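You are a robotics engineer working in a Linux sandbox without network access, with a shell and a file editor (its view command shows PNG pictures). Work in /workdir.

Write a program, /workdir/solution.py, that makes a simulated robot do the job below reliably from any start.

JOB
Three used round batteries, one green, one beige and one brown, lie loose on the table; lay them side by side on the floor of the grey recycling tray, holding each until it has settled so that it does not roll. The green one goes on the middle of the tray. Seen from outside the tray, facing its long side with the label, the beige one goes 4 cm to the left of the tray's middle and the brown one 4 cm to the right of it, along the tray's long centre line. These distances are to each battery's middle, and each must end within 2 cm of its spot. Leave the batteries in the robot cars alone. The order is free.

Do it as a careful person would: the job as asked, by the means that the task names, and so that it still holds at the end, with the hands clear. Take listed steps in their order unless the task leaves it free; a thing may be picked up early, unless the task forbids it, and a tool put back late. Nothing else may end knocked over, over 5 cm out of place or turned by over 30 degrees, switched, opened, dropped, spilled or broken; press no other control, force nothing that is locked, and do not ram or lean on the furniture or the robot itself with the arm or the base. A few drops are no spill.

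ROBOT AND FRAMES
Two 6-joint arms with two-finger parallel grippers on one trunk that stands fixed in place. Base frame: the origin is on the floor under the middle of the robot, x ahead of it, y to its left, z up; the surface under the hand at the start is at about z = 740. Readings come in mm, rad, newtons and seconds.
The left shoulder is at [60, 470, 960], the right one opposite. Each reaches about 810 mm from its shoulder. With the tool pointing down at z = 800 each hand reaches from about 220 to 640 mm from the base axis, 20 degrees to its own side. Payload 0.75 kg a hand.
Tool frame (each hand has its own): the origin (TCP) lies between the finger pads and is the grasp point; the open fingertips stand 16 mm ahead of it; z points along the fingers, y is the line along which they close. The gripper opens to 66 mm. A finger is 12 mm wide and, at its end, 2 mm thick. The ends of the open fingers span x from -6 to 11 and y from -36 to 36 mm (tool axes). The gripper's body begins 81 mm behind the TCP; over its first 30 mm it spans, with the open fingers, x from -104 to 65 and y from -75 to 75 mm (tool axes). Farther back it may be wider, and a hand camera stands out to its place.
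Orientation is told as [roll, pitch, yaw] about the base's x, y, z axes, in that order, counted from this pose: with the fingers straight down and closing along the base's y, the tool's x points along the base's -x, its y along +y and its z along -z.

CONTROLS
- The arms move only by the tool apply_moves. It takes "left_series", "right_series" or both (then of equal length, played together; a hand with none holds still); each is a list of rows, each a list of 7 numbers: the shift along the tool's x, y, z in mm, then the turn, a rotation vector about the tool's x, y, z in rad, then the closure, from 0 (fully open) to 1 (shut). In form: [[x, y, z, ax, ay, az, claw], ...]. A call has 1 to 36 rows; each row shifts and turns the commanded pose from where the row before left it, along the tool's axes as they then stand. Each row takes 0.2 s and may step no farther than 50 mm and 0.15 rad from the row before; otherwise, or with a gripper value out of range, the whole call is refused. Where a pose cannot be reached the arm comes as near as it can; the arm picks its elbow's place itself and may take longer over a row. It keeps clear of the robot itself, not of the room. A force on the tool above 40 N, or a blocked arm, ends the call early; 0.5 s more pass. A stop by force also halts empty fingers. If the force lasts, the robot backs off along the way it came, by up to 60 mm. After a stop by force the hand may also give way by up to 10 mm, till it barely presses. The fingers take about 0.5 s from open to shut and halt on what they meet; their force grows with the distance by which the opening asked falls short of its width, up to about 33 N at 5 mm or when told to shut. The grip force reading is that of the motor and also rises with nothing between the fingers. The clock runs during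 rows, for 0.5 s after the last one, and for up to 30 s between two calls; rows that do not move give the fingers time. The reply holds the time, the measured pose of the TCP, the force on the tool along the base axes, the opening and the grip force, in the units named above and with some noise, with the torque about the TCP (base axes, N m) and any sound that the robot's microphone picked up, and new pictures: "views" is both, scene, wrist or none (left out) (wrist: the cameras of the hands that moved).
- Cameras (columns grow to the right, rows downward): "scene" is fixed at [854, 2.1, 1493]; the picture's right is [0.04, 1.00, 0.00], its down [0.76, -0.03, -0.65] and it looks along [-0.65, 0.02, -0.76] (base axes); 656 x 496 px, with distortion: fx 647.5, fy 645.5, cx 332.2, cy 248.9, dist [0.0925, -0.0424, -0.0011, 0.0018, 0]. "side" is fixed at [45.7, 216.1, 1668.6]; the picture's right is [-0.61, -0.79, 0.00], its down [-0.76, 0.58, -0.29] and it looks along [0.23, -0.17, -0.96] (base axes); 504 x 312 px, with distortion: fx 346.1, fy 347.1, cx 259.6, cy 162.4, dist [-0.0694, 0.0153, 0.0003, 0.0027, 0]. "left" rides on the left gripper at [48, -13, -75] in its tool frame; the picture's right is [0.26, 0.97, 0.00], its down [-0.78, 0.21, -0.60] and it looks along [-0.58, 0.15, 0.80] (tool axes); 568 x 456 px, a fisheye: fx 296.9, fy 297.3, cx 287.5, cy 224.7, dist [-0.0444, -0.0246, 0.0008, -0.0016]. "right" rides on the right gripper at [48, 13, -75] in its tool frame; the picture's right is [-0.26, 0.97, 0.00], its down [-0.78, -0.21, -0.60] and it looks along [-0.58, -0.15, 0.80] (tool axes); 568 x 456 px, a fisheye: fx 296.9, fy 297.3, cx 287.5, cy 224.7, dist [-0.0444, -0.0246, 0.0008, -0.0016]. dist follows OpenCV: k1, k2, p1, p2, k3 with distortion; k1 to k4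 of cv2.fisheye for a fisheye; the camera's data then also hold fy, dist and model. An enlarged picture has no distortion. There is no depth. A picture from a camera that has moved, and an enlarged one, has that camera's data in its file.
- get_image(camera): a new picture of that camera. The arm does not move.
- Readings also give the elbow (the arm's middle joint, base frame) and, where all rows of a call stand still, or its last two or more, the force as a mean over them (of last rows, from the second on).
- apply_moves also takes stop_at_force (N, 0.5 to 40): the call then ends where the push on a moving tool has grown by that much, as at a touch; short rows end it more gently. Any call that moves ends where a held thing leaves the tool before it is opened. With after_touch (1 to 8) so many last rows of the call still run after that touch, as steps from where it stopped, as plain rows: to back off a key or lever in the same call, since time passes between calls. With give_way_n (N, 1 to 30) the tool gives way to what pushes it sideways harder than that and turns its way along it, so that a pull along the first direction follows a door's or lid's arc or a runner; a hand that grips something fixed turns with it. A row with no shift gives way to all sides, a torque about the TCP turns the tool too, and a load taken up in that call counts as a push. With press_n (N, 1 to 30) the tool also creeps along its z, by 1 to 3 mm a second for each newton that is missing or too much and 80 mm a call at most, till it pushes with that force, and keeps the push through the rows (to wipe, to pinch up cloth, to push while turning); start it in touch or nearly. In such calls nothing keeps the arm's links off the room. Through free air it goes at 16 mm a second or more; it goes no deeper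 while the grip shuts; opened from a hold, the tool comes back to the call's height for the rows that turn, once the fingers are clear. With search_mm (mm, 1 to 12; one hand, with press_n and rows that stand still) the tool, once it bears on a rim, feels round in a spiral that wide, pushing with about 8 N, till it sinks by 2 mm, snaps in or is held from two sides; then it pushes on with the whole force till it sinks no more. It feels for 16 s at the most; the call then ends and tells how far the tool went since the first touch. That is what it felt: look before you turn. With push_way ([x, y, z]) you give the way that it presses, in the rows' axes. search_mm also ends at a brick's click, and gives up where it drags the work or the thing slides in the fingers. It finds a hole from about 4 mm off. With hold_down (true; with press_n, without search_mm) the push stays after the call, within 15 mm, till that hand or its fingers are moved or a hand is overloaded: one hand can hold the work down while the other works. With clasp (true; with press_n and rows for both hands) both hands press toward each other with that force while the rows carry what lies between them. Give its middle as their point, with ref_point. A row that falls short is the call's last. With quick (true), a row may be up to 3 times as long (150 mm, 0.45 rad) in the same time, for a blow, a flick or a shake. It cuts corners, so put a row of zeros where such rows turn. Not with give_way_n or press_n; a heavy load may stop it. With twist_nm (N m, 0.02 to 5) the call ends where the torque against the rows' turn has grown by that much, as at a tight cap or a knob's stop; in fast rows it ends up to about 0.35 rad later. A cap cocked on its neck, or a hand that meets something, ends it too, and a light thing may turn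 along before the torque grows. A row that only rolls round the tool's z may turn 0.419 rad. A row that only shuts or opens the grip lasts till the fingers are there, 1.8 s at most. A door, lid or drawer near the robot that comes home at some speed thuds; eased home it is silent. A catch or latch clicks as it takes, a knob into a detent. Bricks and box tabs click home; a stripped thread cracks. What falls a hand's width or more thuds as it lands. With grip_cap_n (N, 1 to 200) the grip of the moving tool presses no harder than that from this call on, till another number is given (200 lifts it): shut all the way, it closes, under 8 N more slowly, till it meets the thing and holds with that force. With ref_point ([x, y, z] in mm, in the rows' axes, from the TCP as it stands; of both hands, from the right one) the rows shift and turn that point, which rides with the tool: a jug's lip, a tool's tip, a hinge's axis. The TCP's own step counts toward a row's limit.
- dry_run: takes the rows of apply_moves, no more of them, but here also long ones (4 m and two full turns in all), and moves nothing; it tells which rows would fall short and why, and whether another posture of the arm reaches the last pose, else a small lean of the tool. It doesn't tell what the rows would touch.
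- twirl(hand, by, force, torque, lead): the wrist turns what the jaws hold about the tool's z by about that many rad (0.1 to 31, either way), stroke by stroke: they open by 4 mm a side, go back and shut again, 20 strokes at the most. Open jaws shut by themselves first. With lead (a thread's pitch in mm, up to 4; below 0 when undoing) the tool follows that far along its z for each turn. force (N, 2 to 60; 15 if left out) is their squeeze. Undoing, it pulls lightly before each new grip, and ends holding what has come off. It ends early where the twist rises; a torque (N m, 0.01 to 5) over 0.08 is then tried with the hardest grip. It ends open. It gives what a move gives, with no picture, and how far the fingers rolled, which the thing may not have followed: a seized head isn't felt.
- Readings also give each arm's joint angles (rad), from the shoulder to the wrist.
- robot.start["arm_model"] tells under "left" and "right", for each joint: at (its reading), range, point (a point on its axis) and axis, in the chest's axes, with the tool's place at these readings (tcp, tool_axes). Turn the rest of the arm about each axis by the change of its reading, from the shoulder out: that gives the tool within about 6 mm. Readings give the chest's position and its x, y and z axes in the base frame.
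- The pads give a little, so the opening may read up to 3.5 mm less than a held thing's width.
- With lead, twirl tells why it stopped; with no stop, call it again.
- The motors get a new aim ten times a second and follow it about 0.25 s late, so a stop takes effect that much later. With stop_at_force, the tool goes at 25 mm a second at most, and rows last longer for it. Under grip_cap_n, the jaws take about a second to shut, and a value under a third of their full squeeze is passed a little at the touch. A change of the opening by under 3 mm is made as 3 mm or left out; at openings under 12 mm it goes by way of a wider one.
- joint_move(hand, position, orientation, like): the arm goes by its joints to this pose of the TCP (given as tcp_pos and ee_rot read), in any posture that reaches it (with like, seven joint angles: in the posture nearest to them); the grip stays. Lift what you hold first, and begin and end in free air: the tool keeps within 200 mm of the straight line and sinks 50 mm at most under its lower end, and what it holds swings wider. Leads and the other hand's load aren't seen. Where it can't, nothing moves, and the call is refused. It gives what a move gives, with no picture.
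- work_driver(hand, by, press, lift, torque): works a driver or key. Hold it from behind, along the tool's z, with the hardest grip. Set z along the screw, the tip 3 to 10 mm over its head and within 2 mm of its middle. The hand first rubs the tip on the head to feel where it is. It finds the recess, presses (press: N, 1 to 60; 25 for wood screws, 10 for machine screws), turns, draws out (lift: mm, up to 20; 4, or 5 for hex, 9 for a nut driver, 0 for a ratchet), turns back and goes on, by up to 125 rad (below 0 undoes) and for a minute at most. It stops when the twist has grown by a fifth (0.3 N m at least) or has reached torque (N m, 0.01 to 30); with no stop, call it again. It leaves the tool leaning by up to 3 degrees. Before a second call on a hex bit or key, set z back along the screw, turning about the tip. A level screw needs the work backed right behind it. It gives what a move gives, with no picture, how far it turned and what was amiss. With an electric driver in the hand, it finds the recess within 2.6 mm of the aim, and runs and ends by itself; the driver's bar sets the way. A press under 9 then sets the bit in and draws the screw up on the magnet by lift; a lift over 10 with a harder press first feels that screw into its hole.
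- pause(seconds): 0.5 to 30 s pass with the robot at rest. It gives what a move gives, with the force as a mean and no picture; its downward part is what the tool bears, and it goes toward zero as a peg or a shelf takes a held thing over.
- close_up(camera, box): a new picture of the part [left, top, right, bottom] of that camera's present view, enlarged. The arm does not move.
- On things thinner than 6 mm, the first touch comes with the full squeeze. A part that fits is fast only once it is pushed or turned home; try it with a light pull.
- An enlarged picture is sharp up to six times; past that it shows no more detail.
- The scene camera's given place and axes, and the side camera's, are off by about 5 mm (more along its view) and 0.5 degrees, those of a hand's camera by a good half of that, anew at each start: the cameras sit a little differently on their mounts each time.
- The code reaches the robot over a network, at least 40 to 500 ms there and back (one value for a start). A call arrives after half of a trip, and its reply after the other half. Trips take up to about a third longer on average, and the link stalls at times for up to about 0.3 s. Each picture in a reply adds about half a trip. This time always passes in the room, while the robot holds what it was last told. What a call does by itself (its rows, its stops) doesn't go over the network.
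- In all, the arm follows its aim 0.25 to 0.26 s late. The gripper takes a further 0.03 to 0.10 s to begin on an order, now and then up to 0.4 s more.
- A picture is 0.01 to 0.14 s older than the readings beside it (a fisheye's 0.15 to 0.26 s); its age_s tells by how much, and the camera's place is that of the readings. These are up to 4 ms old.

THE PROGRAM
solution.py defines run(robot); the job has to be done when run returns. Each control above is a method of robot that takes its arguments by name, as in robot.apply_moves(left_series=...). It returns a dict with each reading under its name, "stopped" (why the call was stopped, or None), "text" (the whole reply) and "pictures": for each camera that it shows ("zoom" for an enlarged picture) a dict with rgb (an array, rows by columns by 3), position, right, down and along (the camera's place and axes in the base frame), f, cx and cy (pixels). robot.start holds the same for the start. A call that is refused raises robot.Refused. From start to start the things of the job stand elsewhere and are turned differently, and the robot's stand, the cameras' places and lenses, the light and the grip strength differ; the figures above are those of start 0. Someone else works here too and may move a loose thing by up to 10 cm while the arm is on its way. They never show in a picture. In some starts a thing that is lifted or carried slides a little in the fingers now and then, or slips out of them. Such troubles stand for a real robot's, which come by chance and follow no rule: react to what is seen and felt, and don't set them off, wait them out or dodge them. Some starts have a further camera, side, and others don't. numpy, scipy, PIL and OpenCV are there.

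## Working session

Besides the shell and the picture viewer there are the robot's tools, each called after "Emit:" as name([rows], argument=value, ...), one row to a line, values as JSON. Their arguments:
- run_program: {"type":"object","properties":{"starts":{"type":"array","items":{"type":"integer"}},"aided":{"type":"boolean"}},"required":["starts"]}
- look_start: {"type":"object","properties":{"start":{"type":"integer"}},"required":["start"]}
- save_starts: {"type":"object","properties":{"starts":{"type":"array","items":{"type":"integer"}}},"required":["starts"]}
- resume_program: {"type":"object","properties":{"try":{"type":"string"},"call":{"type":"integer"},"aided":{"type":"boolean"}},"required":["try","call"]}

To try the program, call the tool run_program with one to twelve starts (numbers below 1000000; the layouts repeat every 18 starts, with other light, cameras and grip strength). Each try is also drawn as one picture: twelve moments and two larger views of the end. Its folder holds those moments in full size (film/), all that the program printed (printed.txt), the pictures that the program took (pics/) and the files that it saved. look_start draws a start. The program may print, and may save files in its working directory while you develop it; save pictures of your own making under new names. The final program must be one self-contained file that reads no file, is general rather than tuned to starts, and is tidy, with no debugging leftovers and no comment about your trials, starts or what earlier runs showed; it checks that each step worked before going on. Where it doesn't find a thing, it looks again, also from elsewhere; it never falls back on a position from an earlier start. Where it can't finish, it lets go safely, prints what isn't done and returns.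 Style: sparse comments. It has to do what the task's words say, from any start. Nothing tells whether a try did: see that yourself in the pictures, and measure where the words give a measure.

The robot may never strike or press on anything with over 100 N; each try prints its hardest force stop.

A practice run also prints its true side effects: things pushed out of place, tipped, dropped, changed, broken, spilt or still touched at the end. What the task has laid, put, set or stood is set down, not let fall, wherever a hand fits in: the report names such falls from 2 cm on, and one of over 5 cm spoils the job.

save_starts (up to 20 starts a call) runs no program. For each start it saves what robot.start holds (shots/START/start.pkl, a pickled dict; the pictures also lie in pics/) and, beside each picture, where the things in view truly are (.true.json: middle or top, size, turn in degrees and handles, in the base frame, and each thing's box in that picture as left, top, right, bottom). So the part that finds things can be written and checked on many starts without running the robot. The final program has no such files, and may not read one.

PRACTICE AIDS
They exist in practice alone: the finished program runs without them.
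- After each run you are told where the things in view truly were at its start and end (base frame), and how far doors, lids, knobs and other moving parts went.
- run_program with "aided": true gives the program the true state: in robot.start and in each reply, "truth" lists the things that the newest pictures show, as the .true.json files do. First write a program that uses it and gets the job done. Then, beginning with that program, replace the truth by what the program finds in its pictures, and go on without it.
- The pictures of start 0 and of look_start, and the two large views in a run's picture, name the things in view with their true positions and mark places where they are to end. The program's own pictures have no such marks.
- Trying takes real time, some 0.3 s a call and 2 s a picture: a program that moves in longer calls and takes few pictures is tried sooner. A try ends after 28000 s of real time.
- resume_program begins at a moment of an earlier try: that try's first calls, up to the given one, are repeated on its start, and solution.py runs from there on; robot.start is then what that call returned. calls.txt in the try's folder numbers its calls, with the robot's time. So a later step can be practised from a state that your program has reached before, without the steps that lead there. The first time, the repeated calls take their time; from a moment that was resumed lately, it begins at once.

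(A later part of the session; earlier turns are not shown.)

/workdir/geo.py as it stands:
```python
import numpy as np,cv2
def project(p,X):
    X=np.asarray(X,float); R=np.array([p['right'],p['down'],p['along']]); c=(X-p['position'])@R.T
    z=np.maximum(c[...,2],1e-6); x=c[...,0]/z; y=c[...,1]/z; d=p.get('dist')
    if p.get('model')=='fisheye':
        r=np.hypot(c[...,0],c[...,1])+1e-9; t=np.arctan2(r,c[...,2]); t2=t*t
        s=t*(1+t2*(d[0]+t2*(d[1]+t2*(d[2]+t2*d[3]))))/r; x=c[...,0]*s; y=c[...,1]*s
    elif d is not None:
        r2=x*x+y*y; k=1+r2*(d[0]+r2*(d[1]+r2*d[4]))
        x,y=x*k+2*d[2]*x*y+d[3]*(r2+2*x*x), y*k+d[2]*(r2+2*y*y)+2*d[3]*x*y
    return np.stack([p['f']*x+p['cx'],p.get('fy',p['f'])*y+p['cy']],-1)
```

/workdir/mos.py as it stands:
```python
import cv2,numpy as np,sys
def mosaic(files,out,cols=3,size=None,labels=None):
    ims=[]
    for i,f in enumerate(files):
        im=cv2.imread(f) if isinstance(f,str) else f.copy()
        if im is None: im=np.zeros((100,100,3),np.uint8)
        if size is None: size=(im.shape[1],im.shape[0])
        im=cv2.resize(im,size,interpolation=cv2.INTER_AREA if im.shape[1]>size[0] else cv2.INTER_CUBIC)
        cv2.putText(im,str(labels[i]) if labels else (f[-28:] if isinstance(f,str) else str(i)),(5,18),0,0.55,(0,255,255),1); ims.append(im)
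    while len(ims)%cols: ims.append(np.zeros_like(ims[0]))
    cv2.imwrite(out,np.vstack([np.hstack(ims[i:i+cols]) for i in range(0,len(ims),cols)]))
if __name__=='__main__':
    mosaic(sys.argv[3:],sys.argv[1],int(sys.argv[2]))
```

```bash
cd /workdir; ls runs/002_start0 runs/002_start0/pics | grep -v json| tr '\n' ' '; grep -v "^\[{" runs/002_start0/printed.txt | grep -v -E "^(left_|chest)" | cut -c1-220
```

```text
runs/002_start0: calls.txt film film.png log.pkl pics printed.txt solution.py  runs/002_start0/pics: 000_left.png 000_right.png 000_scene.png 000_side.png 004_right.png 005_right.png 008_right.png 032_right.png 048_right.png 048_scene.png 049_right.png 049_scene.png 058_right.png 058_scene.png 059_right.png 059_scene.png 061_right.png 061_scene.png 062_right.png 062_scene.png zero t 0.8 cmd [ 321.8 -147.9 1033.1] err [-0.1  0.1  0. ] rot [0. 0. 0.] F [-0.8, -0.5, -0.3] gap 66.0 0.1 None
t: 0.8
right_tcp_pos: [321.7, -147.8, 1033.1]
right_ee_rot: [-0.011, 0.008, 0.002]
right_force: [-0.8, -0.5, -0.3]
right_mean force: [-0.75, 0.22, -0.8]
right_ft_torque: [0.06, -0.18, -0.02]
right_finger_gap: 66.0
right_gripper_force: 0.1
right_joint angles: [0.888, 0.201, 0.0, 1.401, 0.0, 1.553, 0.887]
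right_elbow: [134.0, -378.1, 1242.1]
right joints allow a turn about the tool's z of: [2.094, -3.84]
dict_keys(['stopped', 'text', 't', 'left_tcp_pos', 'left_ee_rot', 'left_force', 'left_mean force', 'left_ft_torque', 'left_finger_gap', 'left_gripper_force', 'left_joint angles', 'left_elbow', 'right_tcp_pos', 'right_ee_
zero t 1.6 cmd [ 321.8 -147.9 1033.1] err [-0.1  0.1  0. ] rot [0. 0. 0.] F [-0.6, 0.7, -1.1] gap 66.0 0.2 None
zero t 2.4 cmd [ 321.8 -147.9 1033.1] err [-0.1  0.1  0. ] rot [0. 0. 0.] F [-0.4, -0.5, 0.1] gap 66.0 0.0 None
900 t 4.2 cmd [ 395. -143.  900.] err [-2.9 -0.8  5.1] rot [-0.1 -0.   0.1] F [-8.8, -7.5, 1.1] gap 66.0 0.0 None
900 y90 t 7.3 cmd [ 395. -143.  900.] err [-0.6 -0.1  2.3] rot [ 0.1 -0.  -0.6] F [-6.7, -7.4, -0.6] gap 66.0 0.0 None
zero t 8.8 cmd [ 395. -143.  900.] err [-0.1  0.5  1.9] rot [ 0.2 -0.2 -0.3] F [3.0, 1.6, 2.9] gap 66.0 0.1 None
830 t 10.0 cmd [ 395. -143.  830.] err [1.2 2.3 7.5] rot [ 0.8 -0.7 -0.2] F [3.6, 3.0, 5.5] gap 66.0 0.0 None
+x t 10.9 cmd [ 397. -143.  830.] err [-0.9  2.2  4.5] rot [ 0.6 -0.5 -0.2] F [-5.0, -4.8, 2.4] gap 66.0 0.0 None
+x t 11.9 cmd [ 399. -143.  830.] err [-1.3  0.9  2. ] rot [ 0.3 -0.3  0. ] F [-13.8, -12.3, 0.6] gap 66.0 0.0 None
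+x t 12.7 cmd [ 401. -143.  830.] err [-2.3  1.1  2.5] rot [ 0.2 -0.1  0. ] F [-14.5, -12.8, 0.6] gap 66.0 0.0 None
+x t 13.6 cmd [ 403. -143.  830.] err [-2.1  0.4  2.6] rot [ 0.2 -0.1  0. ] F [-14.2, -12.6, 0.3] gap 66.0 0.0 None
+x t 14.4 cmd [ 405. -143.  830.] err [-1.5  1.1  3.2] rot [ 0.2 -0.2  0. ] F [-15.8, -13.4, 1.3] gap 66.0 0.1 None
-x t 15.2 cmd [ 403. -143.  830.] err [0.7 1.1 3.2] rot [ 0.3 -0.2  0. ] F [-3.0, -2.0, 1.9] gap 66.0 0.2 None
-x t 16.0 cmd [ 401. -143.  830.] err [2.3 0.8 2.4] rot [ 0.2 -0.2  0. ] F [7.5, 6.8, 3.3] gap 66.0 0.1 None
-x t 16.8 cmd [ 399. -143.  830.] err [2.6 1.2 0.8] rot [ 0.1 -0.1  0. ] F [7.8, 6.0, 2.8] gap 66.0 0.1 None
-x t 17.7 cmd [ 397. -143.  830.] err [ 2.4  1.  -0.5] rot [-0.   0.1  0. ] F [8.3, 7.3, 1.9] gap 66.0 0.1 None
-x t 18.5 cmd [ 395. -143.  830.] err [ 1.5 -0.8 -3.4] rot [-0.3  0.4  0. ] F [10.9, 10.2, -0.3] gap 66.0 0.1 None
+y t 19.3 cmd [ 395. -141.  830.] err [-0.1 -1.2 -3.4] rot [-0.3  0.4  0. ] F [4.5, 2.9, -2.3] gap 66.0 0.0 None
+y t 20.1 cmd [ 395. -139.  830.] err [-0.7 -2.7 -3.1] rot [-0.3  0.4  0. ] F [-8.1, -8.5, -2.3] gap 66.0 0.0 None
+y t 20.9 cmd [ 395. -137.  830.] err [ 0.2 -2.2 -1.2] rot [-0.1  0.2  0. ] F [-10.4, -11.3, -1.5] gap 66.0 0.0 None
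+y t 21.7 cmd [ 395. -135.  830.] err [ 0.4 -2.3  0.3] rot [-0.   0.1  0. ] F [-11.5, -12.6, -0.3] gap 66.0 0.1 None
+y t 22.6 cmd [ 395. -133.  830.] err [ 1.  -1.7  2.9] rot [ 0.2 -0.1  0. ] F [-12.5, -13.9, 1.2] gap 66.0 0.1 None
-y t 23.4 cmd [ 395. -135.  830.] err [1.1 0.4 3. ] rot [ 0.2 -0.1  0. ] F [-2.6, -3.2, 2.2] gap 66.0 0.1 None
-y t 24.2 cmd [ 395. -137.  830.] err [1.1 2.5 2.9] rot [ 0.2 -0.2  0. ] F [2.3, 2.3, 3.1] gap 66.0 0.0 None
-y t 25.0 cmd [ 395. -139.  830.] err [0.6 2.9 0.7] rot [ 0.1 -0.1 -0.1] F [6.1, 7.9, 2.6] gap 66.0 0.1 None
-y t 25.9 cmd [ 395. -141.  830.] err [ 0.1  2.3 -1.2] rot [-0.1  0.1 -0.1] F [8.1, 8.4, 1.1] gap 66.0 0.0 None
-y t 26.7 cmd [ 395. -143.  830.] err [-0.9  2.1 -3. ] rot [-0.3  0.4 -0.1] F [9.1, 10.9, 0.0] gap 66.0 0.1 None
790 t 27.7 cmd [ 395. -143.  790.] err [1.2 4.1 8.4] rot [ 0.6 -0.5 -0.1] F [2.5, 4.6, 5.0] gap 66.0 0.0 None
down t 29.0 cmd [ 395. -143.  780.] err [0.7 3.4 7.2] rot [ 0.5 -0.5 -0.1] F [0.0, 1.8, 5.7] gap 66.0 0.1 None
down t 30.2 cmd [ 395. -143.  777.] err [0.5 3.3 7.3] rot [ 0.5 -0.4 -0.1] F [1.3, 2.1, 4.9] gap 66.0 0.1 None
down t 31.4 cmd [ 395. -143.  774.] err [0.7 3.2 6.4] rot [ 0.5 -0.4 -0.1] F [-0.5, 0.5, 5.1] gap 66.0 0.1 None
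down t 32.6 cmd [ 395. -143.  771.] err [0.7 3.5 6.6] rot [ 0.5 -0.5 -0.1] F [1.7, 2.5, 5.0] gap 66.0 0.1 None
down t 33.8 cmd [ 395. -143.  768.] err [0.9 3.1 6.5] rot [ 0.5 -0.4 -0.1] F [0.6, 0.4, 4.5] gap 66.0 0.0 None
down t 35.0 cmd [ 395. -143.  765.] err [1.1 3.2 6.3] rot [ 0.5 -0.4 -0.1] F [0.7, 1.1, 4.9] gap 66.0 0.1 None
down t 36.3 cmd [ 395. -143.  762.] err [0.7 2.6 5.9] rot [ 0.4 -0.3 -0.1] F [-1.4, -1.5, 5.7] gap 66.0 0.1 None
down t 37.5 cmd [ 395. -143.  759.] err [0.6 2.4 6. ] rot [ 0.3 -0.3 -0.1] F [-3.2, -3.4, 5.3] gap 66.0 0.0 None
down t 38.7 cmd [ 395. -143.  756.] err [0.2 2.1 4.9] rot [ 0.2 -0.1 -0.1] F [-6.3, -5.1, 4.1] gap 66.0 0.0 None
down t 39.9 cmd [ 395. -143.  753.] err [0.4 2.1 5.1] rot [ 0.2 -0.2 -0.1] F [-5.9, -5.5, 4.4] gap 66.0 0.0 None
down t 41.1 cmd [ 395. -143.  750.] err [0.4 2.2 6.3] rot [ 0.2 -0.2 -0. ] F [-6.5, -6.9, 9.3] gap 66.0 0.1 None
down t 42.4 cmd [ 395. -143.  747.] err [0.5 2.3 9.3] rot [ 0.3 -0.2 -0. ] F [-3.7, -4.2, 14.0] gap 66.0 0.2 None
look t 43.2 cmd [ 395. -143.  747.] err [0.5 2.3 9.3] rot [ 0.3 -0.2  0.1] F [-4.2, -3.5, 14.0] gap 66.0 0.3 None
close t 45.5 cmd [ 395. -143.  747.] err [0.3 2.9 9.1] rot [ 0.3 -0.2  0.1] F [-9.1, -8.6, 13.1] gap 12.9 33.1 None
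t: 45.5
right_tcp_pos: [395.3, -140.1, 756.1]
right_ee_rot: [-0.003, -0.005, 1.572]
right_force: [-9.1, -8.6, 13.1]
right_mean force: [-8.35, -8.0, 12.28]
right_ft_torque: [0.06, -0.09, -0.03]
right_finger_gap: 12.9
right_gripper_force: 33.1
right_joint angles: [0.777, 0.707, 0.0, 1.566, 0.002, 0.864, -0.798]
right_elbow: [230.9, -301.8, 1150.0]
right joints allow a turn about the tool's z of: [3.84, -2.269]
up t 46.9 cmd [ 395. -143.  750.] err [0.3 2.8 6.2] rot [ 0.3 -0.1  0.1] F [-3.6, -2.9, 8.2] gap 12.9 33.2 None
up t 48.1 cmd [ 395. -143.  754.] err [0.2 2.8 2.2] rot [ 0.3 -0.1  0.1] F [-1.6, -0.4, 2.2] gap 12.9 33.1 None
up t 49.3 cmd [ 395. -143.  758.] err [-1.1  1.4 -1.7] rot [-0.1  0.3  0.1] F [-3.7, -1.5, -1.2] gap 12.9 32.8 None
up t 50.5 cmd [ 395. -143.  762.] err [-2.1  0.1 -5.5] rot [-0.4  0.6  0.1] F [2.4, 3.3, -3.9] gap 12.9 33.3 None
up t 51.8 cmd [ 395. -143.  766.] err [-2.9 -0.9 -9.4] rot [-0.7  0.8  0.1] F [3.8, 5.2, -6.4] gap 12.9 33.5 None
up t 53.0 cmd [ 395. -143.  770.] err [ -4.1  -2.1 -12.8] rot [-1.   1.2  0.1] F [3.8, 4.7, -8.4] gap 12.9 33.1 None
up t 54.2 cmd [ 395. -143.  774.] err [ -4.1  -2.4 -14. ] rot [-1.1  1.3  0.1] F [4.4, 4.0, -8.6] gap 12.9 33.0 None
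lift t 55.0 cmd [ 395. -143.  800.] err [ -4.9  -3.3 -15.6] rot [-1.3  1.5  0.1] F [-3.5, -3.9, -8.3] gap 12.9 32.9 None
touch t 56.4 cmd [ 395. -143.  740.] err [-4.1 -2.3 44.6] rot [-1.   1.2  0.1] F [0.3, 0.9, -1.0] gap 12.9 32.4 stopped in row 3 (right hand): the force on the tool changed by as much as was asked; the commanded pose now
t: 56.4
right_tcp_pos: [390.9, -145.3, 784.6]
right_ee_rot: [0.021, 0.018, 1.573]
right_force: [0.3, 0.9, -1.0]
right_ft_torque: [0.28, -0.2, -0.05]
right_finger_gap: 12.9
right_gripper_force: 32.4
right_joint angles: [0.775, 0.648, 0.0, 1.562, 0.002, 0.96, -0.798]
right_elbow: [223.0, -310.0, 1162.9]
right joints allow a turn about the tool's z of: [3.84, -2.269]
stopped in row 3 (right hand): the force on the tool changed by as much as was asked; the commanded pose now lies on the row's line, as far along as the tool got
zero t 57.7 cmd [ 395. -143.  740.] err [-4.2 -2.5 44.6] rot [-1.   1.2  0.1] F [0.2, 1.0, -1.2] gap 12.9 32.9 None
open t 59.8 cmd [ 395. -143.  740.] err [-4.7 -2.  44.8] rot [-0.9  1.4  0.1] F [-0.2, -0.3, -1.1] gap 26.8 0.1 None
up t 60.9 cmd [ 395. -143.  800.] err [-6.9 -4.7 32.1] rot [-2.2  2.7  0.1] F [-2.6, -1.2, -7.9] gap 26.8 0.1 None
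```

```bash
cd /workdir; python3 mos.py /tmp/a.png 3 runs/002_start0/pics/{005,008,032,048,049,058}_right.png
```

```text
(no output)
```

View /tmp/a.png

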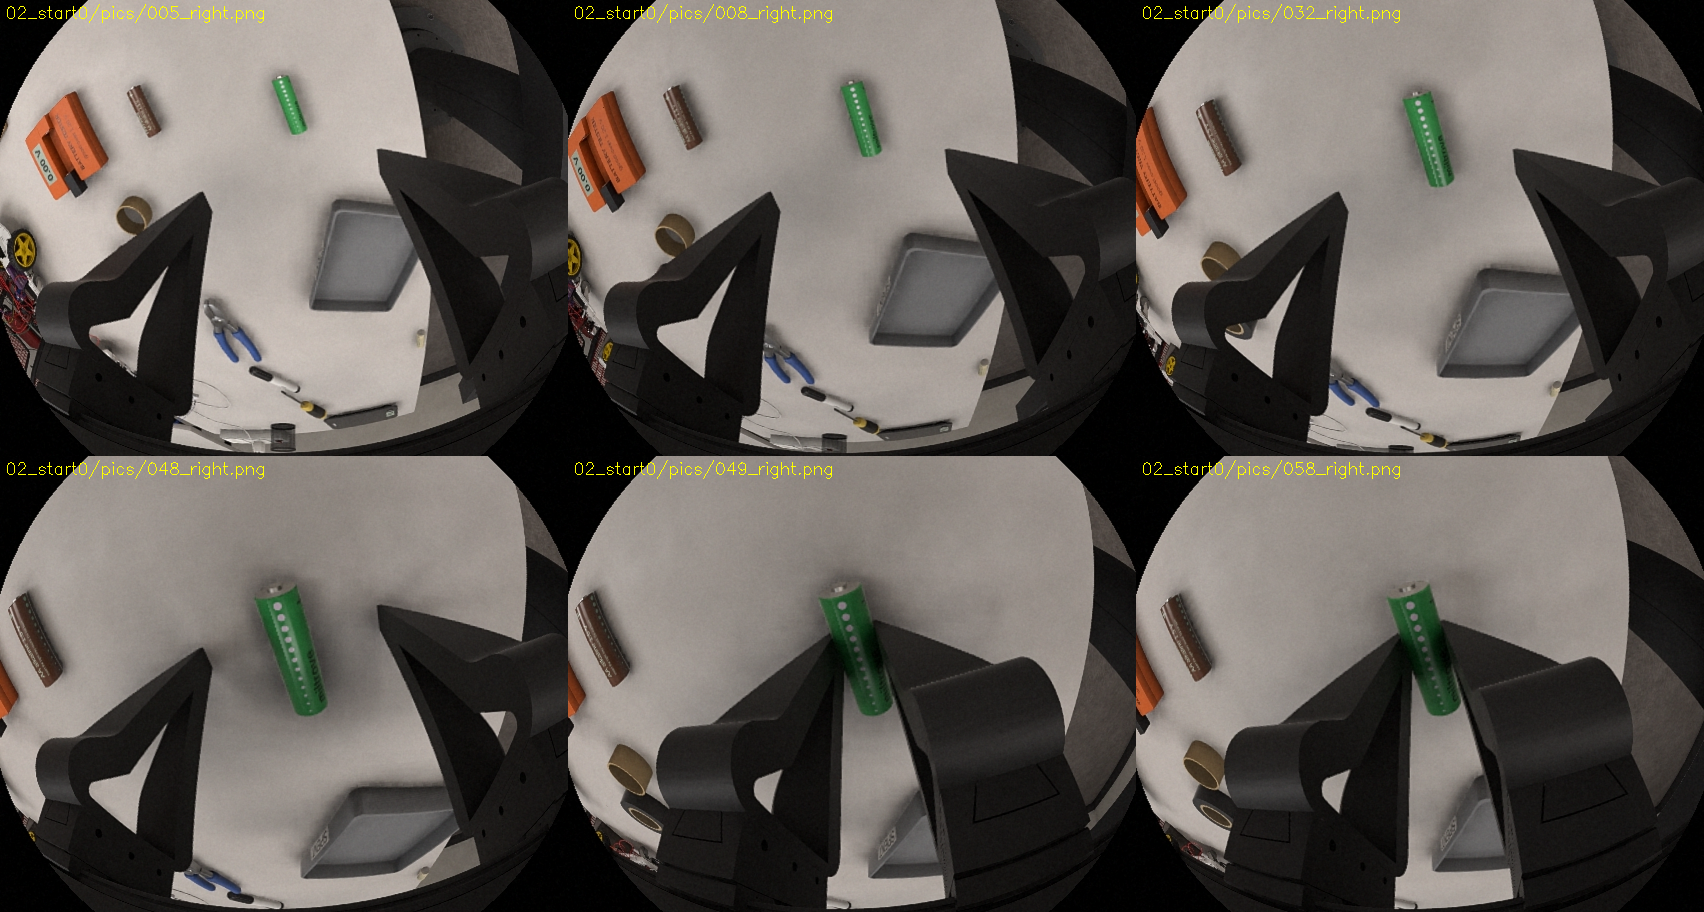

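```bash
cd /workdir; cat > pnp.py <<'E'
import pickle,json,numpy as np,itertools
from geo import *
from scipy.spatial.transform import Rotation as Rot
from scipy.optimize import least_squares
np.set_printoptions(precision=1,suppress=True,linewidth=200)
def corners(t):
    c=np.array(list(itertools.product([-.5,.5],repeat=3)))*t['size']
    return Rot.from_euler('z',t['yaw'],degrees=True).apply(c)+t['centre']
def moved(p,x,about=None):
    q=dict(p); R=Rot.from_rotvec(x[3:6]); about=p['position'] if about is None else about
    q['position']=about+R.apply(p['position']-about)+x[:3]
    for k in('right','down','along'): q[k]=R.apply(p[k])
    return q
def fit(p,things,about=None):
    H,W=p['rgb'].shape[:2]
    T=[t for t in things if 'box' in t and 'size' in t and t.get('tilt',0)==0 and len(t['size'])==3 and t['box'][0]>0 and t['box'][1]>0 and t['box'][2]<W and t['box'][3]<H]
    def res(x):
        q=moved(p,x,about); o=[]
        for t in T:
            u=project(q,corners(t)); o+=list(np.r_[u.min(0),u.max(0)]-t['box'])
        return np.array(o)
    r=least_squares(res,np.zeros(6),loss='soft_l1',x_scale=[1,1,1,.01,.01,.01])
    return r.x,len(T),np.median(abs(r.fun))
if __name__=='__main__':
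  for s in range(18):
    d=pickle.load(open(f'shots/{s}/start.pkl','rb')); o=[]
    for c in ['left','right']:
        p=d['pictures'][c]
        x,n,e=fit(p,json.load(open(f'shots/{s}/pics/000_{c}.true.json'))['things'],np.array(d[c+'_tcp_pos']))
        o+=[c,x[:3],np.degrees(x[3:]),n,round(e,1)]
    print(s,*o)
E
python3 pnp.py
```

```text
0 left [-4.5 -4.2  0.5] [-2.4 -2.5  2. ] 5 1.9 right [-11.9   5.2  -7.5] [-1.3 -1.9 -1.1] 8 2.0
1 left [-12.5 -13.7   2.4] [ 0.7 -2.7 -1.6] 7 1.6 right [ 5.  11.9  0.4] [-1.1 -2.8 -0. ] 6 1.4
2 left [16.1 -2.   0.8] [ 0.9  5.4 -2. ] 6 3.0 right [46.1 14.3 14.6] [-3.9  7.1 -4.3] 6 2.5
3 left [  1.7 -17.6  -9.6] [ 4.5 -2.4  1. ] 5 1.9 right [ 2.  10.7  2.7] [ 2.6  2.4 -4.5] 6 1.7
4 left [-3.8  3.1 -7.4] [-1.  -0.3 -0.8] 7 3.0 right [12.4 15.  13.2] [-3.6  2.7  1.6] 6 1.8
5 left [-3.  -4.8 -0.8] [-1.9 -0.1  0.1] 7 3.3 right [-0.4 14.9  9.5] [ 0.7  2.2 -4.3] 8 3.0
6 left [  6.7 -12.4   3.9] [-4.6  1.1 -5.6] 7 1.1 right [ 6.1 -2.4 14. ] [-0.2  4.1 -6.8] 6 2.5
7 left [-2.1 -1.4 -6.7] [2.9 1.5 0.4] 6 2.6 right [ 1.8  7.2 -7.5] [-5.6 -7.4  1.2] 7 1.8
8 left [67.2 -2.2 26.7] [ 1.5 14.8  9.6] 4 2.5 right [21.2 24.1 -4.4] [-3.9  1.7 -1.8] 8 3.0
9 left [-25.1   1.9  -9. ] [-1.1 -4.9 -4.1] 5 1.7 right [-2.7 -3.7 12.9] [ 0.5 -0.3  0.4] 3 2.4
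10 left [ 37.  -13.4   3.5] [1.9 7.9 3. ] 6 2.0 right [ 5.4 -4.9  3.9] [-2.5  0.2  2.9] 5 1.5
11 left [  9.6 -11.7  16.9] [-1.   2.7  4.4] 5 3.7 right [-6.3 -1.7  0.1] [-0.7 -0.4  3.4] 6 1.4
12 left [10.2 -8.5 13. ] [-2.6  6.   4.7] 8 2.5 right [ 1.2 -6.5 -2. ] [-6.  -4.   6.3] 5 1.3
13 left [-26.4  -8.9 -15.1] [-0.1 -7.2  0.6] 5 2.1 right [13.5 14.   5.1] [-6.  -2.  -1.8] 5 1.0
14 left [-27.2 -26.7   1.4] [ 1.3 -5.   4.9] 7 6.0 right [-12.5  -0.7   3.1] [ 2.5 -4.7 -0.3] 7 1.9
15 left [ -0.4 -10.2   1.1] [ 1.4 -4.9 -3.8] 6 2.4 right [12.8  4.2 32.7] [-3.1  6.7  0.1] 5 0.9
16 left [ -1.3 -10.9   7.2] [ 0.1 -0.3 -1.8] 7 2.5 right [-4.9 13.1 11.8] [ 1.4 -1.8  0.3] 6 0.7
17 left [-2.8  2.6  2.4] [3.3 1.1 2.2] 7 2.4 right [-8.2 -4.5  7.2] [-1.5 -1.2  4.2] 6 1.2
```

```bash
cd /workdir; cat > kin.py <<'E'
import numpy as np
from scipy.spatial.transform import Rotation as Rot
J6=[0,1,3,4,5,6]
class Kin:
    def __init__(s,start,h):
        m=start['arm_model'][h]; s.at=np.array(m['at'])[J6]; s.pt=np.array(m['point'])[J6]; s.ax=np.array(m['axis'])[J6]
        s.ax/=np.linalg.norm(s.ax,axis=1)[:,None]
        s.tcp=np.array(m['tcp']); s.R=Rot.from_matrix(np.array(m['tool_axes']).T).as_matrix(); s.o=np.array([0,0,960.])
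    def fk(s,q):
        R=np.eye(3);t=s.o.copy();P=[];A=[]
        for j in range(6):
            p=R@s.pt[j]+t;a=R@s.ax[j];P.append(p);A.append(a)
            Q=Rot.from_rotvec(a*(q[j]-s.at[j])).as_matrix();R=Q@R;t=Q@(t-p)+p
        x=R@s.tcp+t;P=np.array(P);A=np.array(A)
        return x,R@s.R,np.vstack([np.cross(A,x-P).T,A.T])
    def ik(s,p,R,q):
        q=q.copy()
        for _ in range(20):
            x,Q,J=s.fk(q); q+=np.linalg.solve(J,np.r_[p-x,Rot.from_matrix(R@Q.T).as_rotvec()])
        return q
E
python3 - <<'E'
import pickle,numpy as np
from kin import *
np.set_printoptions(precision=1,suppress=True,linewidth=200)
st=pickle.load(open('shots/0/start.pkl','rb'));K=Kin(st,'right')
print(np.linalg.norm(np.diff(K.pt,axis=0),axis=1),np.linalg.norm(K.tcp-K.pt[4]),np.linalg.norm(K.pt[4]-K.pt[2]))
for q3 in(0.035,0.2,0.3,0.4,0.5,0.6,1.0):
    q=K.at.copy();q[2]=q3; x,R,J=K.fk(q); print(q3,np.linalg.norm(x-200*R[:,2]-[60,-470,960]))
L=pickle.load(open('runs/002_start0/log.pkl','rb'));q0=K.at
for tag,p,R,r in L[2:-4]:
    q=np.array(r['right_joint angles'])[J6]; x,Q,J=K.fk(q); m=np.array(r['right_tcp_pos']); Rm=Rot.from_euler('xyz',r['right_ee_rot']).as_matrix()@np.diag([-1,1,-1])
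    e=np.linalg.solve(J,np.r_[p-m,Rot.from_matrix(R@Rm.T).as_rotvec()])
    print(tag.ljust(8),'fk-read',x-m,'dq',1000*(q-q0),'cmd-meas',1000*e);q0=q
E
```

```text
[ 48.1 305.9 200.  100.  104.7] 199.72047967096415 299.9940999419822
0.035 603.7541805630792
0.2 605.7363880814
0.3 604.9322550884821
0.4 602.6162569256967
0.5 598.7941841262784
0.6 593.4755928192575
1.0 557.5573680560674
zero     fk-read [ 0.4  0.1 -0.1] dq [-0.4  1.  -1.   0.3 -0.7  0.9] cmd-meas [-0.3 -0.1  0.1 -0.  -0.  -0.3]
900      fk-read [-0.2  0.1  0.2] dq [-111.  244.   65.    0. -321. -112.] cmd-meas [ -3.8  13.4  -4.    1.5 -10.8  -3.3]
900 y90  fk-read [ 0.3 -0.3 -0.4] dq [   -4.     9.    -3.     0.    -9. -1562.] cmd-meas [ -0.1   5.2  -0.4  -1.5  -3.3 -10.4]
zero     fk-read [ 0.3 -0.5  0. ] dq [ 0.  0.  0.  0. -3. -5.] cmd-meas [-0.9  4.9 -1.5 -0.   2.2 -5.7]
830      fk-read [0.3 0.2 0.1] dq [   2.   91.   80.    0. -185.   -2.] cmd-meas [-1.1 15.8  0.1 -1.7  2.4 -4.1]
+x       fk-read [-0.5 -0.5 -0.7] dq [ 0.  7.  2.  0. -2.  0.] cmd-meas [-4.4 12.7 -5.7 -0.8  6.4 -7.8]
+x       fk-read [-0.1 -0.5 -0.1] dq [-5.  8. -7.  0.  5. -7.] cmd-meas [-3.3  8.4 -7.4 -0.1  6.1 -3. ]
+x       fk-read [-0.2  0.1 -0.2] dq [ 0.  4. -9.  0.  7. -2.] cmd-meas [-4.8  8.8 -6.4 -0.9  1.1 -4.1]
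+x       fk-read [ 0.4 -0.3  0.1] dq [-6.  3. -7.  0.  4. -3.] cmd-meas [-3.4 10.  -8.2 -0.9  1.7 -2.7]
+x       fk-read [-0.2  0.1  0. ] dq [ -1.   5. -11.   0.   5.  -4.] cmd-meas [-3.8  8.7 -3.6 -0.1 -0.9 -3.6]
-x       fk-read [-0.2  0.4  0.3] dq [ 0.  0. -1.  0.  0.  0.] cmd-meas [-0.   4.9  3.4 -1.8 -2.6  1.1]
-x       fk-read [0.2 0.7 0.8] dq [ 0.  0.  1.  0. -2.  0.] cmd-meas [ 2.2 -0.1  9.3 -0.1 -5.   2.4]
-x       fk-read [ 0.3 -0.6  0.6] dq [ 1.  0.  7.  0. -3.  4.] cmd-meas [ 2.  -4.9 12.  -0.1 -4.3  2.2]
-x       fk-read [-0.  -0.2  0.3] dq [ 4.  0.  6.  0. -2.  1.] cmd-meas [ 2.6 -8.7 14.  -1.6 -6.7  3.6]
-x       fk-read [0.1 0.2 0.7] dq [ 2.  0. 10.  0. -3.  4.] cmd-meas [  4.  -12.3   9.1  -1.4  -5.4   4.9]
+y       fk-read [0.1 0.3 0.7] dq [5. 0. 0. 0. 0. 3.] cmd-meas [ 2.2 -8.1  1.6 -1.5 -2.   3.2]
+y       fk-read [0.  0.5 0.4] dq [2. 0. 0. 0. 0. 4.] cmd-meas [ 3.6 -3.3 -6.  -1.5  0.8  4.6]
+y       fk-read [ 0.1 -0.4  0.3] dq [ 1.  0. -7.  0.  3.  2.] cmd-meas [ 4.5 -0.  -4.6 -2.4  1.1  5.9]
+y       fk-read [0.  0.5 0.6] dq [ 4.  0. -7.  0.  2.  3.] cmd-meas [ 4.6  3.6 -5.4 -1.6  0.4  5.7]
+y       fk-read [0.3 0.1 0.3] dq [ 2.  0. -9.  0.  5.  2.] cmd-meas [ 4.3  8.3 -4.  -0.8 -0.8  4.9]
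-y       fk-read [0.4 0.2 0.5] dq [ 0.  0. -1.  0.  0.  0.] cmd-meas [ 1.3  3.9  4.4 -0.8 -4.7  1.9]
-y       fk-read [ 0.3 -0.1 -0.4] dq [0. 2. 0. 0. 0. 0.] cmd-meas [-2.1 -0.2 11.4  0.  -7.  -1.9]
-y       fk-read [-0.5  0.3 -0.2] dq [ 0.  0.  8.  0. -5.  0.] cmd-meas [-3.7 -4.8 11.5  0.8 -4.5 -5.9]
-y       fk-read [-0.1  0.1 -0.2] dq [-4.  0.  7.  0. -2. -4.] cmd-meas [-3.3 -8.6 11.  -0.  -5.3 -5.1]
-y       fk-read [ 0.1  0.2 -0.2] dq [-2.  0.  7.  0. -2. -1.] cmd-meas [ -3.9 -12.5  11.1  -1.6  -7.1  -4.9]
790      fk-read [ 0.  -0.5 -0.5] dq [ -1.  47.  27.   0. -96.   0.] cmd-meas [-4.1 13.1  9.  -0.9 -8.7 -5.4]
down     fk-read [-0.3 -0.6 -0.3] dq [  0.  20.   7.   0. -24.   0.] cmd-meas [-4.1 13.3  3.9 -0.  -4.5 -5.9]
down     fk-read [-0.3 -0.6 -0.7] dq [ 0.  7.  0.  0. -5.  0.] cmd-meas [-3.6 13.5  4.  -1.8 -6.2 -4.4]
down     fk-read [ 0.1 -0.   0.4] dq [ 0.  6.  0.  0. -9.  0.] cmd-meas [-3.2 11.6  4.  -1.8 -4.3 -3.9]
down     fk-read [ 0.3 -0.1  0.1] dq [ 0.  6.  1.  0. -9.  0.] cmd-meas [-4.2 12.3  3.4 -0.  -3.  -6.1]
down     fk-read [-0.1  0.1 -0.1] dq [ 0.  7.  0.  0. -5.  0.] cmd-meas [-2.7 11.8  3.9 -1.9 -4.5 -3.4]
down     fk-read [-0.3  0.1 -0.1] dq [ 0.  7.  0.  0. -7. -2.] cmd-meas [-2.6 11.   4.8 -1.9 -4.5 -3.3]
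down     fk-read [-0.1  0.4 -0. ] dq [ 0.  7.  0.  0. -5.  0.] cmd-meas [-2.3 10.7  3.8 -1.9 -6.  -2.9]
down     fk-read [-0.2  0.4 -0.4] dq [ 0.  7.  0.  0. -5.  0.] cmd-meas [-3.  11.2  3.2  0.9 -6.6 -5.4]
down     fk-read [0.  0.5 0.4] dq [ 0.  7.  0.  0. -6.  0.] cmd-meas [-2.3  8.4  4.1 -1.9 -8.3 -2.9]
down     fk-read [-0.5  0.3 -0.1] dq [ 0.  7.  0.  0. -5.  0.] cmd-meas [-2.3  9.   3.9 -1.  -7.9 -3.5]
down     fk-read [ 0.5 -0.2  0.3] dq [-2.  3.  0.  0. -5. -2.] cmd-meas [ -2.4  11.4   4.1  -1.  -10.6  -2.6]
down     fk-read [ 0.4 -0.3  0.3] dq [0. 0. 0. 0. 0. 0.] cmd-meas [ -2.1  17.9   4.   -1.9 -16.2  -1.7]
look     fk-read [ 0.1 -0.6 -0.6] dq [ 0.  2.  0.  0.  0. -2.] cmd-meas [ -2.1  17.9   3.9  -1.9 -16.2   0.3]
close    fk-read [-0.3 -0.1 -0.2] dq [ 2.  0. -1.  2.  0.  0.] cmd-meas [ -3.3  16.7   5.4  -1.9 -16.5  -0.9]
up       fk-read [-0.6 -0.2 -0.3] dq [0. 0. 0. 0. 2. 0.] cmd-meas [ -2.6  10.    6.7  -3.7 -12.4   1. ]
up       fk-read [-0.5 -0.2 -0.3] dq [0. 0. 0. 0. 0. 0.] cmd-meas [-2.7  1.5  6.5 -3.8 -3.8  0.9]
up       fk-read [-0.6 -0.2 -0.4] dq [ 0.  0.  0.  0. 10.  0.] cmd-meas [-2.9 -6.7  6.3 -2.7 -4.6  1. ]
up       fk-read [-0.6  0.1 -0.6] dq [0. 0. 0. 0. 7. 0.] cmd-meas [ -2.4 -14.4   5.4  -2.6  -3.    0.4]
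up       fk-read [ 0.1 -0.3  0.3] dq [-2. -2.  0.  0.  7.  0.] cmd-meas [ -2.5 -22.8   5.4  -1.6  -1.    0.7]
up       fk-read [ 0.  -0.3 -0.3] dq [0. 0. 0. 0. 9. 0.] cmd-meas [ -2.2 -30.7   6.3  -2.3  -3.2   1.3]
up       fk-read [-0.5 -0.6 -0.7] dq [ 0. -5.  0.  0.  9.  0.] cmd-meas [ -1.4 -33.7   7.1  -3.1  -3.1   2.6]
lift     fk-read [-0.3 -0.2 -0.2] dq [  0. -52.  -2.   0.  57.   0.] cmd-meas [ -1.6 -34.6   1.6  -2.1  -1.7   0.6]
```

```bash
mkdir -p /workdir/src; cd /workdir; cat > src/motion.py <<'E'
# ---------------------------------------------------------------- arms

def unit(angle):
    return np.array([np.cos(angle), np.sin(angle), 0.0])


def wrap(angle, period=2 * np.pi):
    return (angle + period / 2) % period - period / 2


def turn(vector):
    return cv2.Rodrigues(np.asarray(vector, float))[0]


def turn_vector(matrix):
    return Rotation.from_matrix(matrix).as_rotvec()


def hand_axes(heading, pitch=0.0, roll=0.0):
    """Tool axes for a battery along `heading`, tipped about the closing line and about the battery."""
    return turn(UP * heading) @ turn([roll, 0, 0]) @ turn([0, pitch, 0]) @ np.diag([-1.0, 1, -1])


def split_axes(axes):
    """The lean (a level rotation vector) and the heading that make up these tool axes."""
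    way = np.cross(-UP, axes[:, 2])
    lean = way * np.arctan2(norm(way), -axes[2, 2]) / max(norm(way), 1e-9)
    ahead = turn(-lean) @ -axes[:, 0]
    return lean, np.arctan2(ahead[1], ahead[0])


class Interrupted(Exception):
    pass


class Arm:
    """One arm. Its poses are those of the grasp point, where a held battery's middle lies."""

    JOINTS = [0, 1, 3, 4, 5, 6]

    def __init__(self, robot, side):
        self.robot, self.side = robot, side
        self.sign = 1 if side == "left" else -1
        model = robot.start["arm_model"][side]
        chest = np.array(robot.start["chest position"], float)
        self.zero, self.limits, self.points, self.pins = (
            np.array(model[key], float)[self.JOINTS] for key in ("at", "range", "point", "axis"))
        self.points += chest
        self.pins /= norm(self.pins, axis=1, keepdims=True)
        self.tool = Rotation.from_matrix(np.array(model["tool_axes"]).T).as_matrix()
        self.tip = chest + model["tcp"] + GRASP_AHEAD * self.tool[:, 2]
        self.shoulder = self.points[1]
        self.forearm = norm(self.tip - self.points[4])
        # How far each joint trails its command when it turns down and up; refined as it moves.
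        self.lag = np.array([[-3.0, -28, -5, -1, -6, -4], [3, 9, 9, 1, 2, 4]]) / 1000
        self.read(robot.start)
        self.command = self.aim = (self.place, self.axes)
        self.opening = self.gap

    def read(self, reply):
        self.axes = Rotation.from_euler("xyz", reply[self.side + "_ee_rot"]).as_matrix() @ hand_axes(0)
        self.place = reply[self.side + "_tcp_pos"] + GRASP_AHEAD * self.axes[:, 2]
        self.gap = reply[self.side + "_finger_gap"]
        self.joints = np.array(reply[self.side + "_joint angles"])[self.JOINTS]

    def forward(self, joints):
        spin, shift, points, pins = np.eye(3), np.zeros(3), [], []
        for point, pin, angle in zip(self.points, self.pins, joints - self.zero):
            points.append(spin @ point + shift)
            pins.append(spin @ pin)
            step = turn(pins[-1] * angle)
            spin, shift = step @ spin, step @ (shift - points[-1]) + points[-1]
        place = spin @ self.tip + shift
        return place, spin @ self.tool, np.vstack([np.cross(pins, place - points).T, np.transpose(pins)])

    def inverse(self, place, axes, joints):
        for _ in range(40):
            at, at_axes, jacobian = self.forward(joints)
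            miss = np.r_[place - at, turn_vector(axes @ at_axes.T)]
            if norm(miss[:3]) < 0.02 and norm(miss[3:]) < 1e-4:
                return joints
            step = np.linalg.lstsq(jacobian, miss, rcond=None)[0]
            joints = joints + step * min(1, 0.3 / abs(step).max())
        return None

    def bearing(self, place):
        return np.arctan2(*(place - self.shoulder)[1::-1])

    def stretch(self, place, axes):
        return norm(place - self.forearm * axes[:, 2] - self.shoulder)

    def wrist_turn(self, place, axes):
        return wrap(split_axes(axes)[1] - self.bearing(place))

    def line(self, start, end, shares):
        """Poses along a straight line, turning the way that the wrist allows."""
        leans = [split_axes(axes)[0] for _, axes in (start, end)]
        headings = [self.bearing(place) + self.wrist_turn(place, axes) for place, axes in (start, end)]
        return [(start[0] + s * (end[0] - start[0]),
                 turn(leans[0] + s * (leans[1] - leans[0])) @ hand_axes(headings[0] + s * (headings[1] - headings[0])))
                for s in shares]

    def rows(self, poses):
        rows, (place, axes) = [], self.command
        tcp = place - GRASP_AHEAD * axes[:, 2]
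        for place, new_axes in poses:
            new_tcp = place - GRASP_AHEAD * new_axes[:, 2]
            shift, spin = axes.T @ (new_tcp - tcp), turn_vector(axes.T @ new_axes)
            parts = int(max(norm(shift) / 48, norm(spin) / 0.145)) + 1
            for part in range(parts):
                step = np.r_[turn(-spin * part / parts) @ shift / parts, spin / parts, 1 - self.opening / FULL_OPENING]
                rows.append([float(v) for v in step])
            tcp, axes = new_tcp, new_axes
        return rows

    def play(self, poses, **options):
        rows = self.rows(poses)
        for first in range(0, len(rows), 36):
            reply = self.robot.apply_moves(**{self.side + "_series": rows[first:first + 36]}, **options)
            self.read(reply)
            if reply["stopped"]:
                self.command = self.aim = (self.place, self.axes)
                raise Interrupted(reply["stopped"])
        self.command = poses[-1]

    def move(self, place, axes=None, step=30.0, free=True):
        """Go straight to a pose, leading each joint by its friction lag."""
        end = (np.array(place, float), self.aim[1] if axes is None else axes)
        start = (self.place, self.axes) if free else self.aim
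        swing = abs(self.wrist_turn(*end) + self.bearing(end[0]) - self.wrist_turn(*start) - self.bearing(start[0]))
        count = int(max(norm(end[0] - start[0]) / step, swing / 0.12, norm(turn_vector(end[1] @ start[1].T)) / 0.1)) + 1
        shares = np.arange(1, count + 1) / count
        if count > 2:
            shares = np.r_[0.4 / count, shares[:-1], 1 - 0.3 / count, 1]
        joints = self.inverse(*start, self.joints)
        lead = self.inverse(*self.command, joints) - joints
        poses = []
        for pose in self.line(start, end, shares):
            ahead = self.inverse(*pose, joints)
            if ahead is None:
                raise Interrupted("out of reach")
            lead = np.clip(lead + 12 * (ahead - joints), *self.lag)
            joints = ahead
            poses.append(self.forward(joints + lead)[:2])
        before = self.joints
        self.play(poses + poses[-1:] * (2 if free else 1))
        self.aim = end
        if free:
            short = joints - self.inverse(self.place, self.axes, joints)
            moved = abs(self.joints - before) > 0.01
            for lag in self.lag:
                lag += 0.6 * np.clip(short, -0.01, 0.01) * (moved & (lead == lag))
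            self.lag[0] = np.minimum(self.lag[0], self.lag[1] - 0.001)

    def relax(self):
        """Bring the command into the middle of the dead band, so that the hand bears on nothing."""
        joints = self.inverse(self.place, self.axes, self.joints)
        self.play([self.forward(joints + 0.35 * self.lag[0] + 0.65 * self.lag[1])[:2]] * 2)
        self.aim = (self.place, self.axes)

    def grip(self, opening, wait=3):
        self.opening = opening
        self.play([self.command] * wait)

    def feel_down(self, lowest):
        """Sink in small steps till the hand no longer follows. False if nothing was met."""
        stalls = 0
        while self.aim[0][2] > lowest:
            before = self.place[2]
            self.move(self.aim[0] - 2.5 * UP, free=False)
            stalls = stalls + 1 if before - self.place[2] < 0.9 else 0
            if stalls >= 2 and self.place[2] - self.aim[0][2] > 4:
                return True
        return False
E
cat > src/head.py <<'E'
"""Lay the green, beige and brown batteries side by side in the grey recycling tray."""
import itertools

import cv2
import numpy as np
from numpy.linalg import norm
from scipy.optimize import least_squares
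from scipy.spatial.transform import Rotation

UP = np.array([0.0, 0.0, 1.0])
TABLE = 740.0
TRAY_LENGTH, TRAY_WIDTH, TRAY_HEIGHT, TRAY_FLOOR = 150.0, 110.0, 22.0, 2.0
CELL_LENGTH, CELL_RADIUS = 50.0, 7.0
SPOTS = {"green": 0.0, "brown": 40.0, "beige": -40.0}
GRASP_AHEAD = 9.0
FULL_OPENING = 66.0
REACH = 584.0

E
cat > src/exp1.py <<'E'
import pickle
np.set_printoptions(precision=1,suppress=True,linewidth=200)
LOG=[]
def plan(arm,a,ha,b,hb):
    best=None
    for fa,fb,pitch in itertools.product((0,np.pi),(0,np.pi),np.radians(np.arange(-20,21,2))):
        cost=(pitch/0.2)**2;out=[]
        for p,h in((a,ha+fa),(b,hb+fb)):
            for roll in np.radians([0,3,-3,6,-6,9,-9]):
                R=hand_axes(h,pitch,roll)
                if max(arm.stretch(p,R),arm.stretch(p+60*UP,R))<REACH and abs(arm.wrist_turn(p,R))<2.7: break
            else: break
            cost+=(roll/0.08)**2+(arm.wrist_turn(p,R)/2)**2; out.append(R)
        if len(out)==2 and(best is None or cost<best[0]): best=(cost,*out)
    return best
def run(robot):
    arms={s:Arm(robot,s) for s in('left','right')}
    def look(tag,cam):
        r=robot.get_image(camera=cam); LOG.append((tag,cam,r['pictures'][cam],r['truth'],{s:(a.place,a.axes,a.gap) for s,a in arms.items()})); return r['truth']
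    def rep(tag,a): print(tag.ljust(10),a.side,'at',a.place,'err',a.place-a.aim[0],'rot',np.degrees(turn_vector(a.axes@a.aim[1].T)),'gap',a.gap,'lag',1000*a.lag[0],1000*a.lag[1])
    T=robot.start['truth']
    cells=lambda T:[t for t in T if t['name'] in('alkaline battery','rechargeable battery')]
    near=lambda T,p:min(cells(T),key=lambda t:norm(t['centre']-p))
    tr=[t for t in T if t['name']=='grey recycling tray'][0]; c=np.array([*tr['centre'][:2],749.]); yaw=np.radians(tr['yaw'])
    B={('green' if t['name'][0]=='r' else 'beige' if t['centre'][1]>100 else 'brown'):(np.array(t['centre']),np.radians(t['yaw'])) for t in cells(T)}
    def park(a):
        if a.place[2]<830: a.move([*a.place[:2],850])
        a.move([330,a.sign*430,930],hand_axes(-a.sign*1.0)); rep('park',a)
    for a in arms.values(): park(a)
    look('survey','scene');look('survey','left');look('survey','right')
    for s in(1,-1):
        n=unit(yaw+s*np.pi/2);p=c+n*125+[0,0,60]
        a=min(arms.values(),key=lambda a:a.stretch(p,hand_axes(0)))
        h=yaw-s*np.pi/2
        if abs(a.wrist_turn(p,hand_axes(h)))>2.7: h=a.bearing(p)+np.sign(a.wrist_turn(p,hand_axes(h)))*2.7
        d=robot.dry_run(**{a.side+'_series':a.rows(a.line(a.command,(p,hand_axes(h)),np.linspace(.1,1,10)))[:36]}); print(s,p,d)
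        if p[0]>240 and a.stretch(p,hand_axes(0))<REACH:
            a.move(p,hand_axes(h)); rep('label',a); look('label%d'%s,a.side); park(a)
    def transfer(a,name,p,Ra,q,Rb):
        a.opening=36
        a.move(p+[0,0,65],Ra);rep('hover',a);t=near(look('hover '+name,a.side),p); p=np.array(t['centre'])
        a.move(p+[0,0,25]);rep('low',a);look('low '+name,a.side)
        a.move(p+[0,0,8],step=10);rep('pre',a)
        ok=a.feel_down(p[2]-15);rep('touch%d'%ok,a);a.relax();rep('relax',a);look('bottom '+name,a.side)
        a.grip(0,5);rep('shut',a);print('   truth',near(look('shut '+name,a.side),p))
        a.move(a.place+[0,0,45],Ra,step=12);rep('lift',a);print('   truth',near(look('lift '+name,a.side),a.place))
        a.move(q+[0,0,43],Rb);rep('over',a);print('   truth',near(look('over '+name,a.side),a.place))
        a.move(q+[0,0,10],step=10);rep('pre',a);print('   truth',near(look('in '+name,a.side),a.place))
        ok=a.feel_down(q[2]-15);rep('touch%d'%ok,a);a.relax();rep('relax',a);print('   truth',near(look('down '+name,a.side),a.place))
        a.grip(19,4);a.grip(26,5);rep('open',a);print('   truth',near(look('open '+name,a.side),a.place))
        p0=a.place
        a.move(a.place+[0,0,6],step=3);rep('up6',a)
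        a.move(p0+[0,0,30],step=6);rep('up30',a)
        a.opening=66;a.move(p0+[0,0,90]);t=near(look('after '+name,a.side),q);print('   truth',t,'miss',t['centre']-q)
        return np.array(t['centre']),np.radians(t['yaw'])
    for name in SPOTS:
        p,h=B[name];q=c+SPOTS[name]*unit(yaw)
        for _ in range(2):
            P=[(plan(a,p,h,q,yaw+np.pi/2),a) for a in arms.values()];P=[x for x in P if x[0]]
            if P:
                (cost,Ra,Rb),a=min(P,key=lambda x:x[0][0]);print('==',name,a.side,cost,np.degrees(split_axes(Ra)[0]),np.degrees(split_axes(Rb)[0]))
                transfer(a,name,p,Ra,q,Rb);park(a);look('done '+name,'scene');break
            a=arms['right'];m=np.array([c[0]-10,c[1]-150,747.]);m[1]=max(m[1],-40);cost,Ra,Rb=plan(a,p,h,m,np.pi/2);print('== relay',name,m,cost)
            p,h=transfer(a,name,p,Ra,m,Rb);park(a)
    pickle.dump(LOG,open('log.pkl','wb'))
E
cat src/head.py src/motion.py src/exp1.py > solution.py
```

```text
(no output)
```

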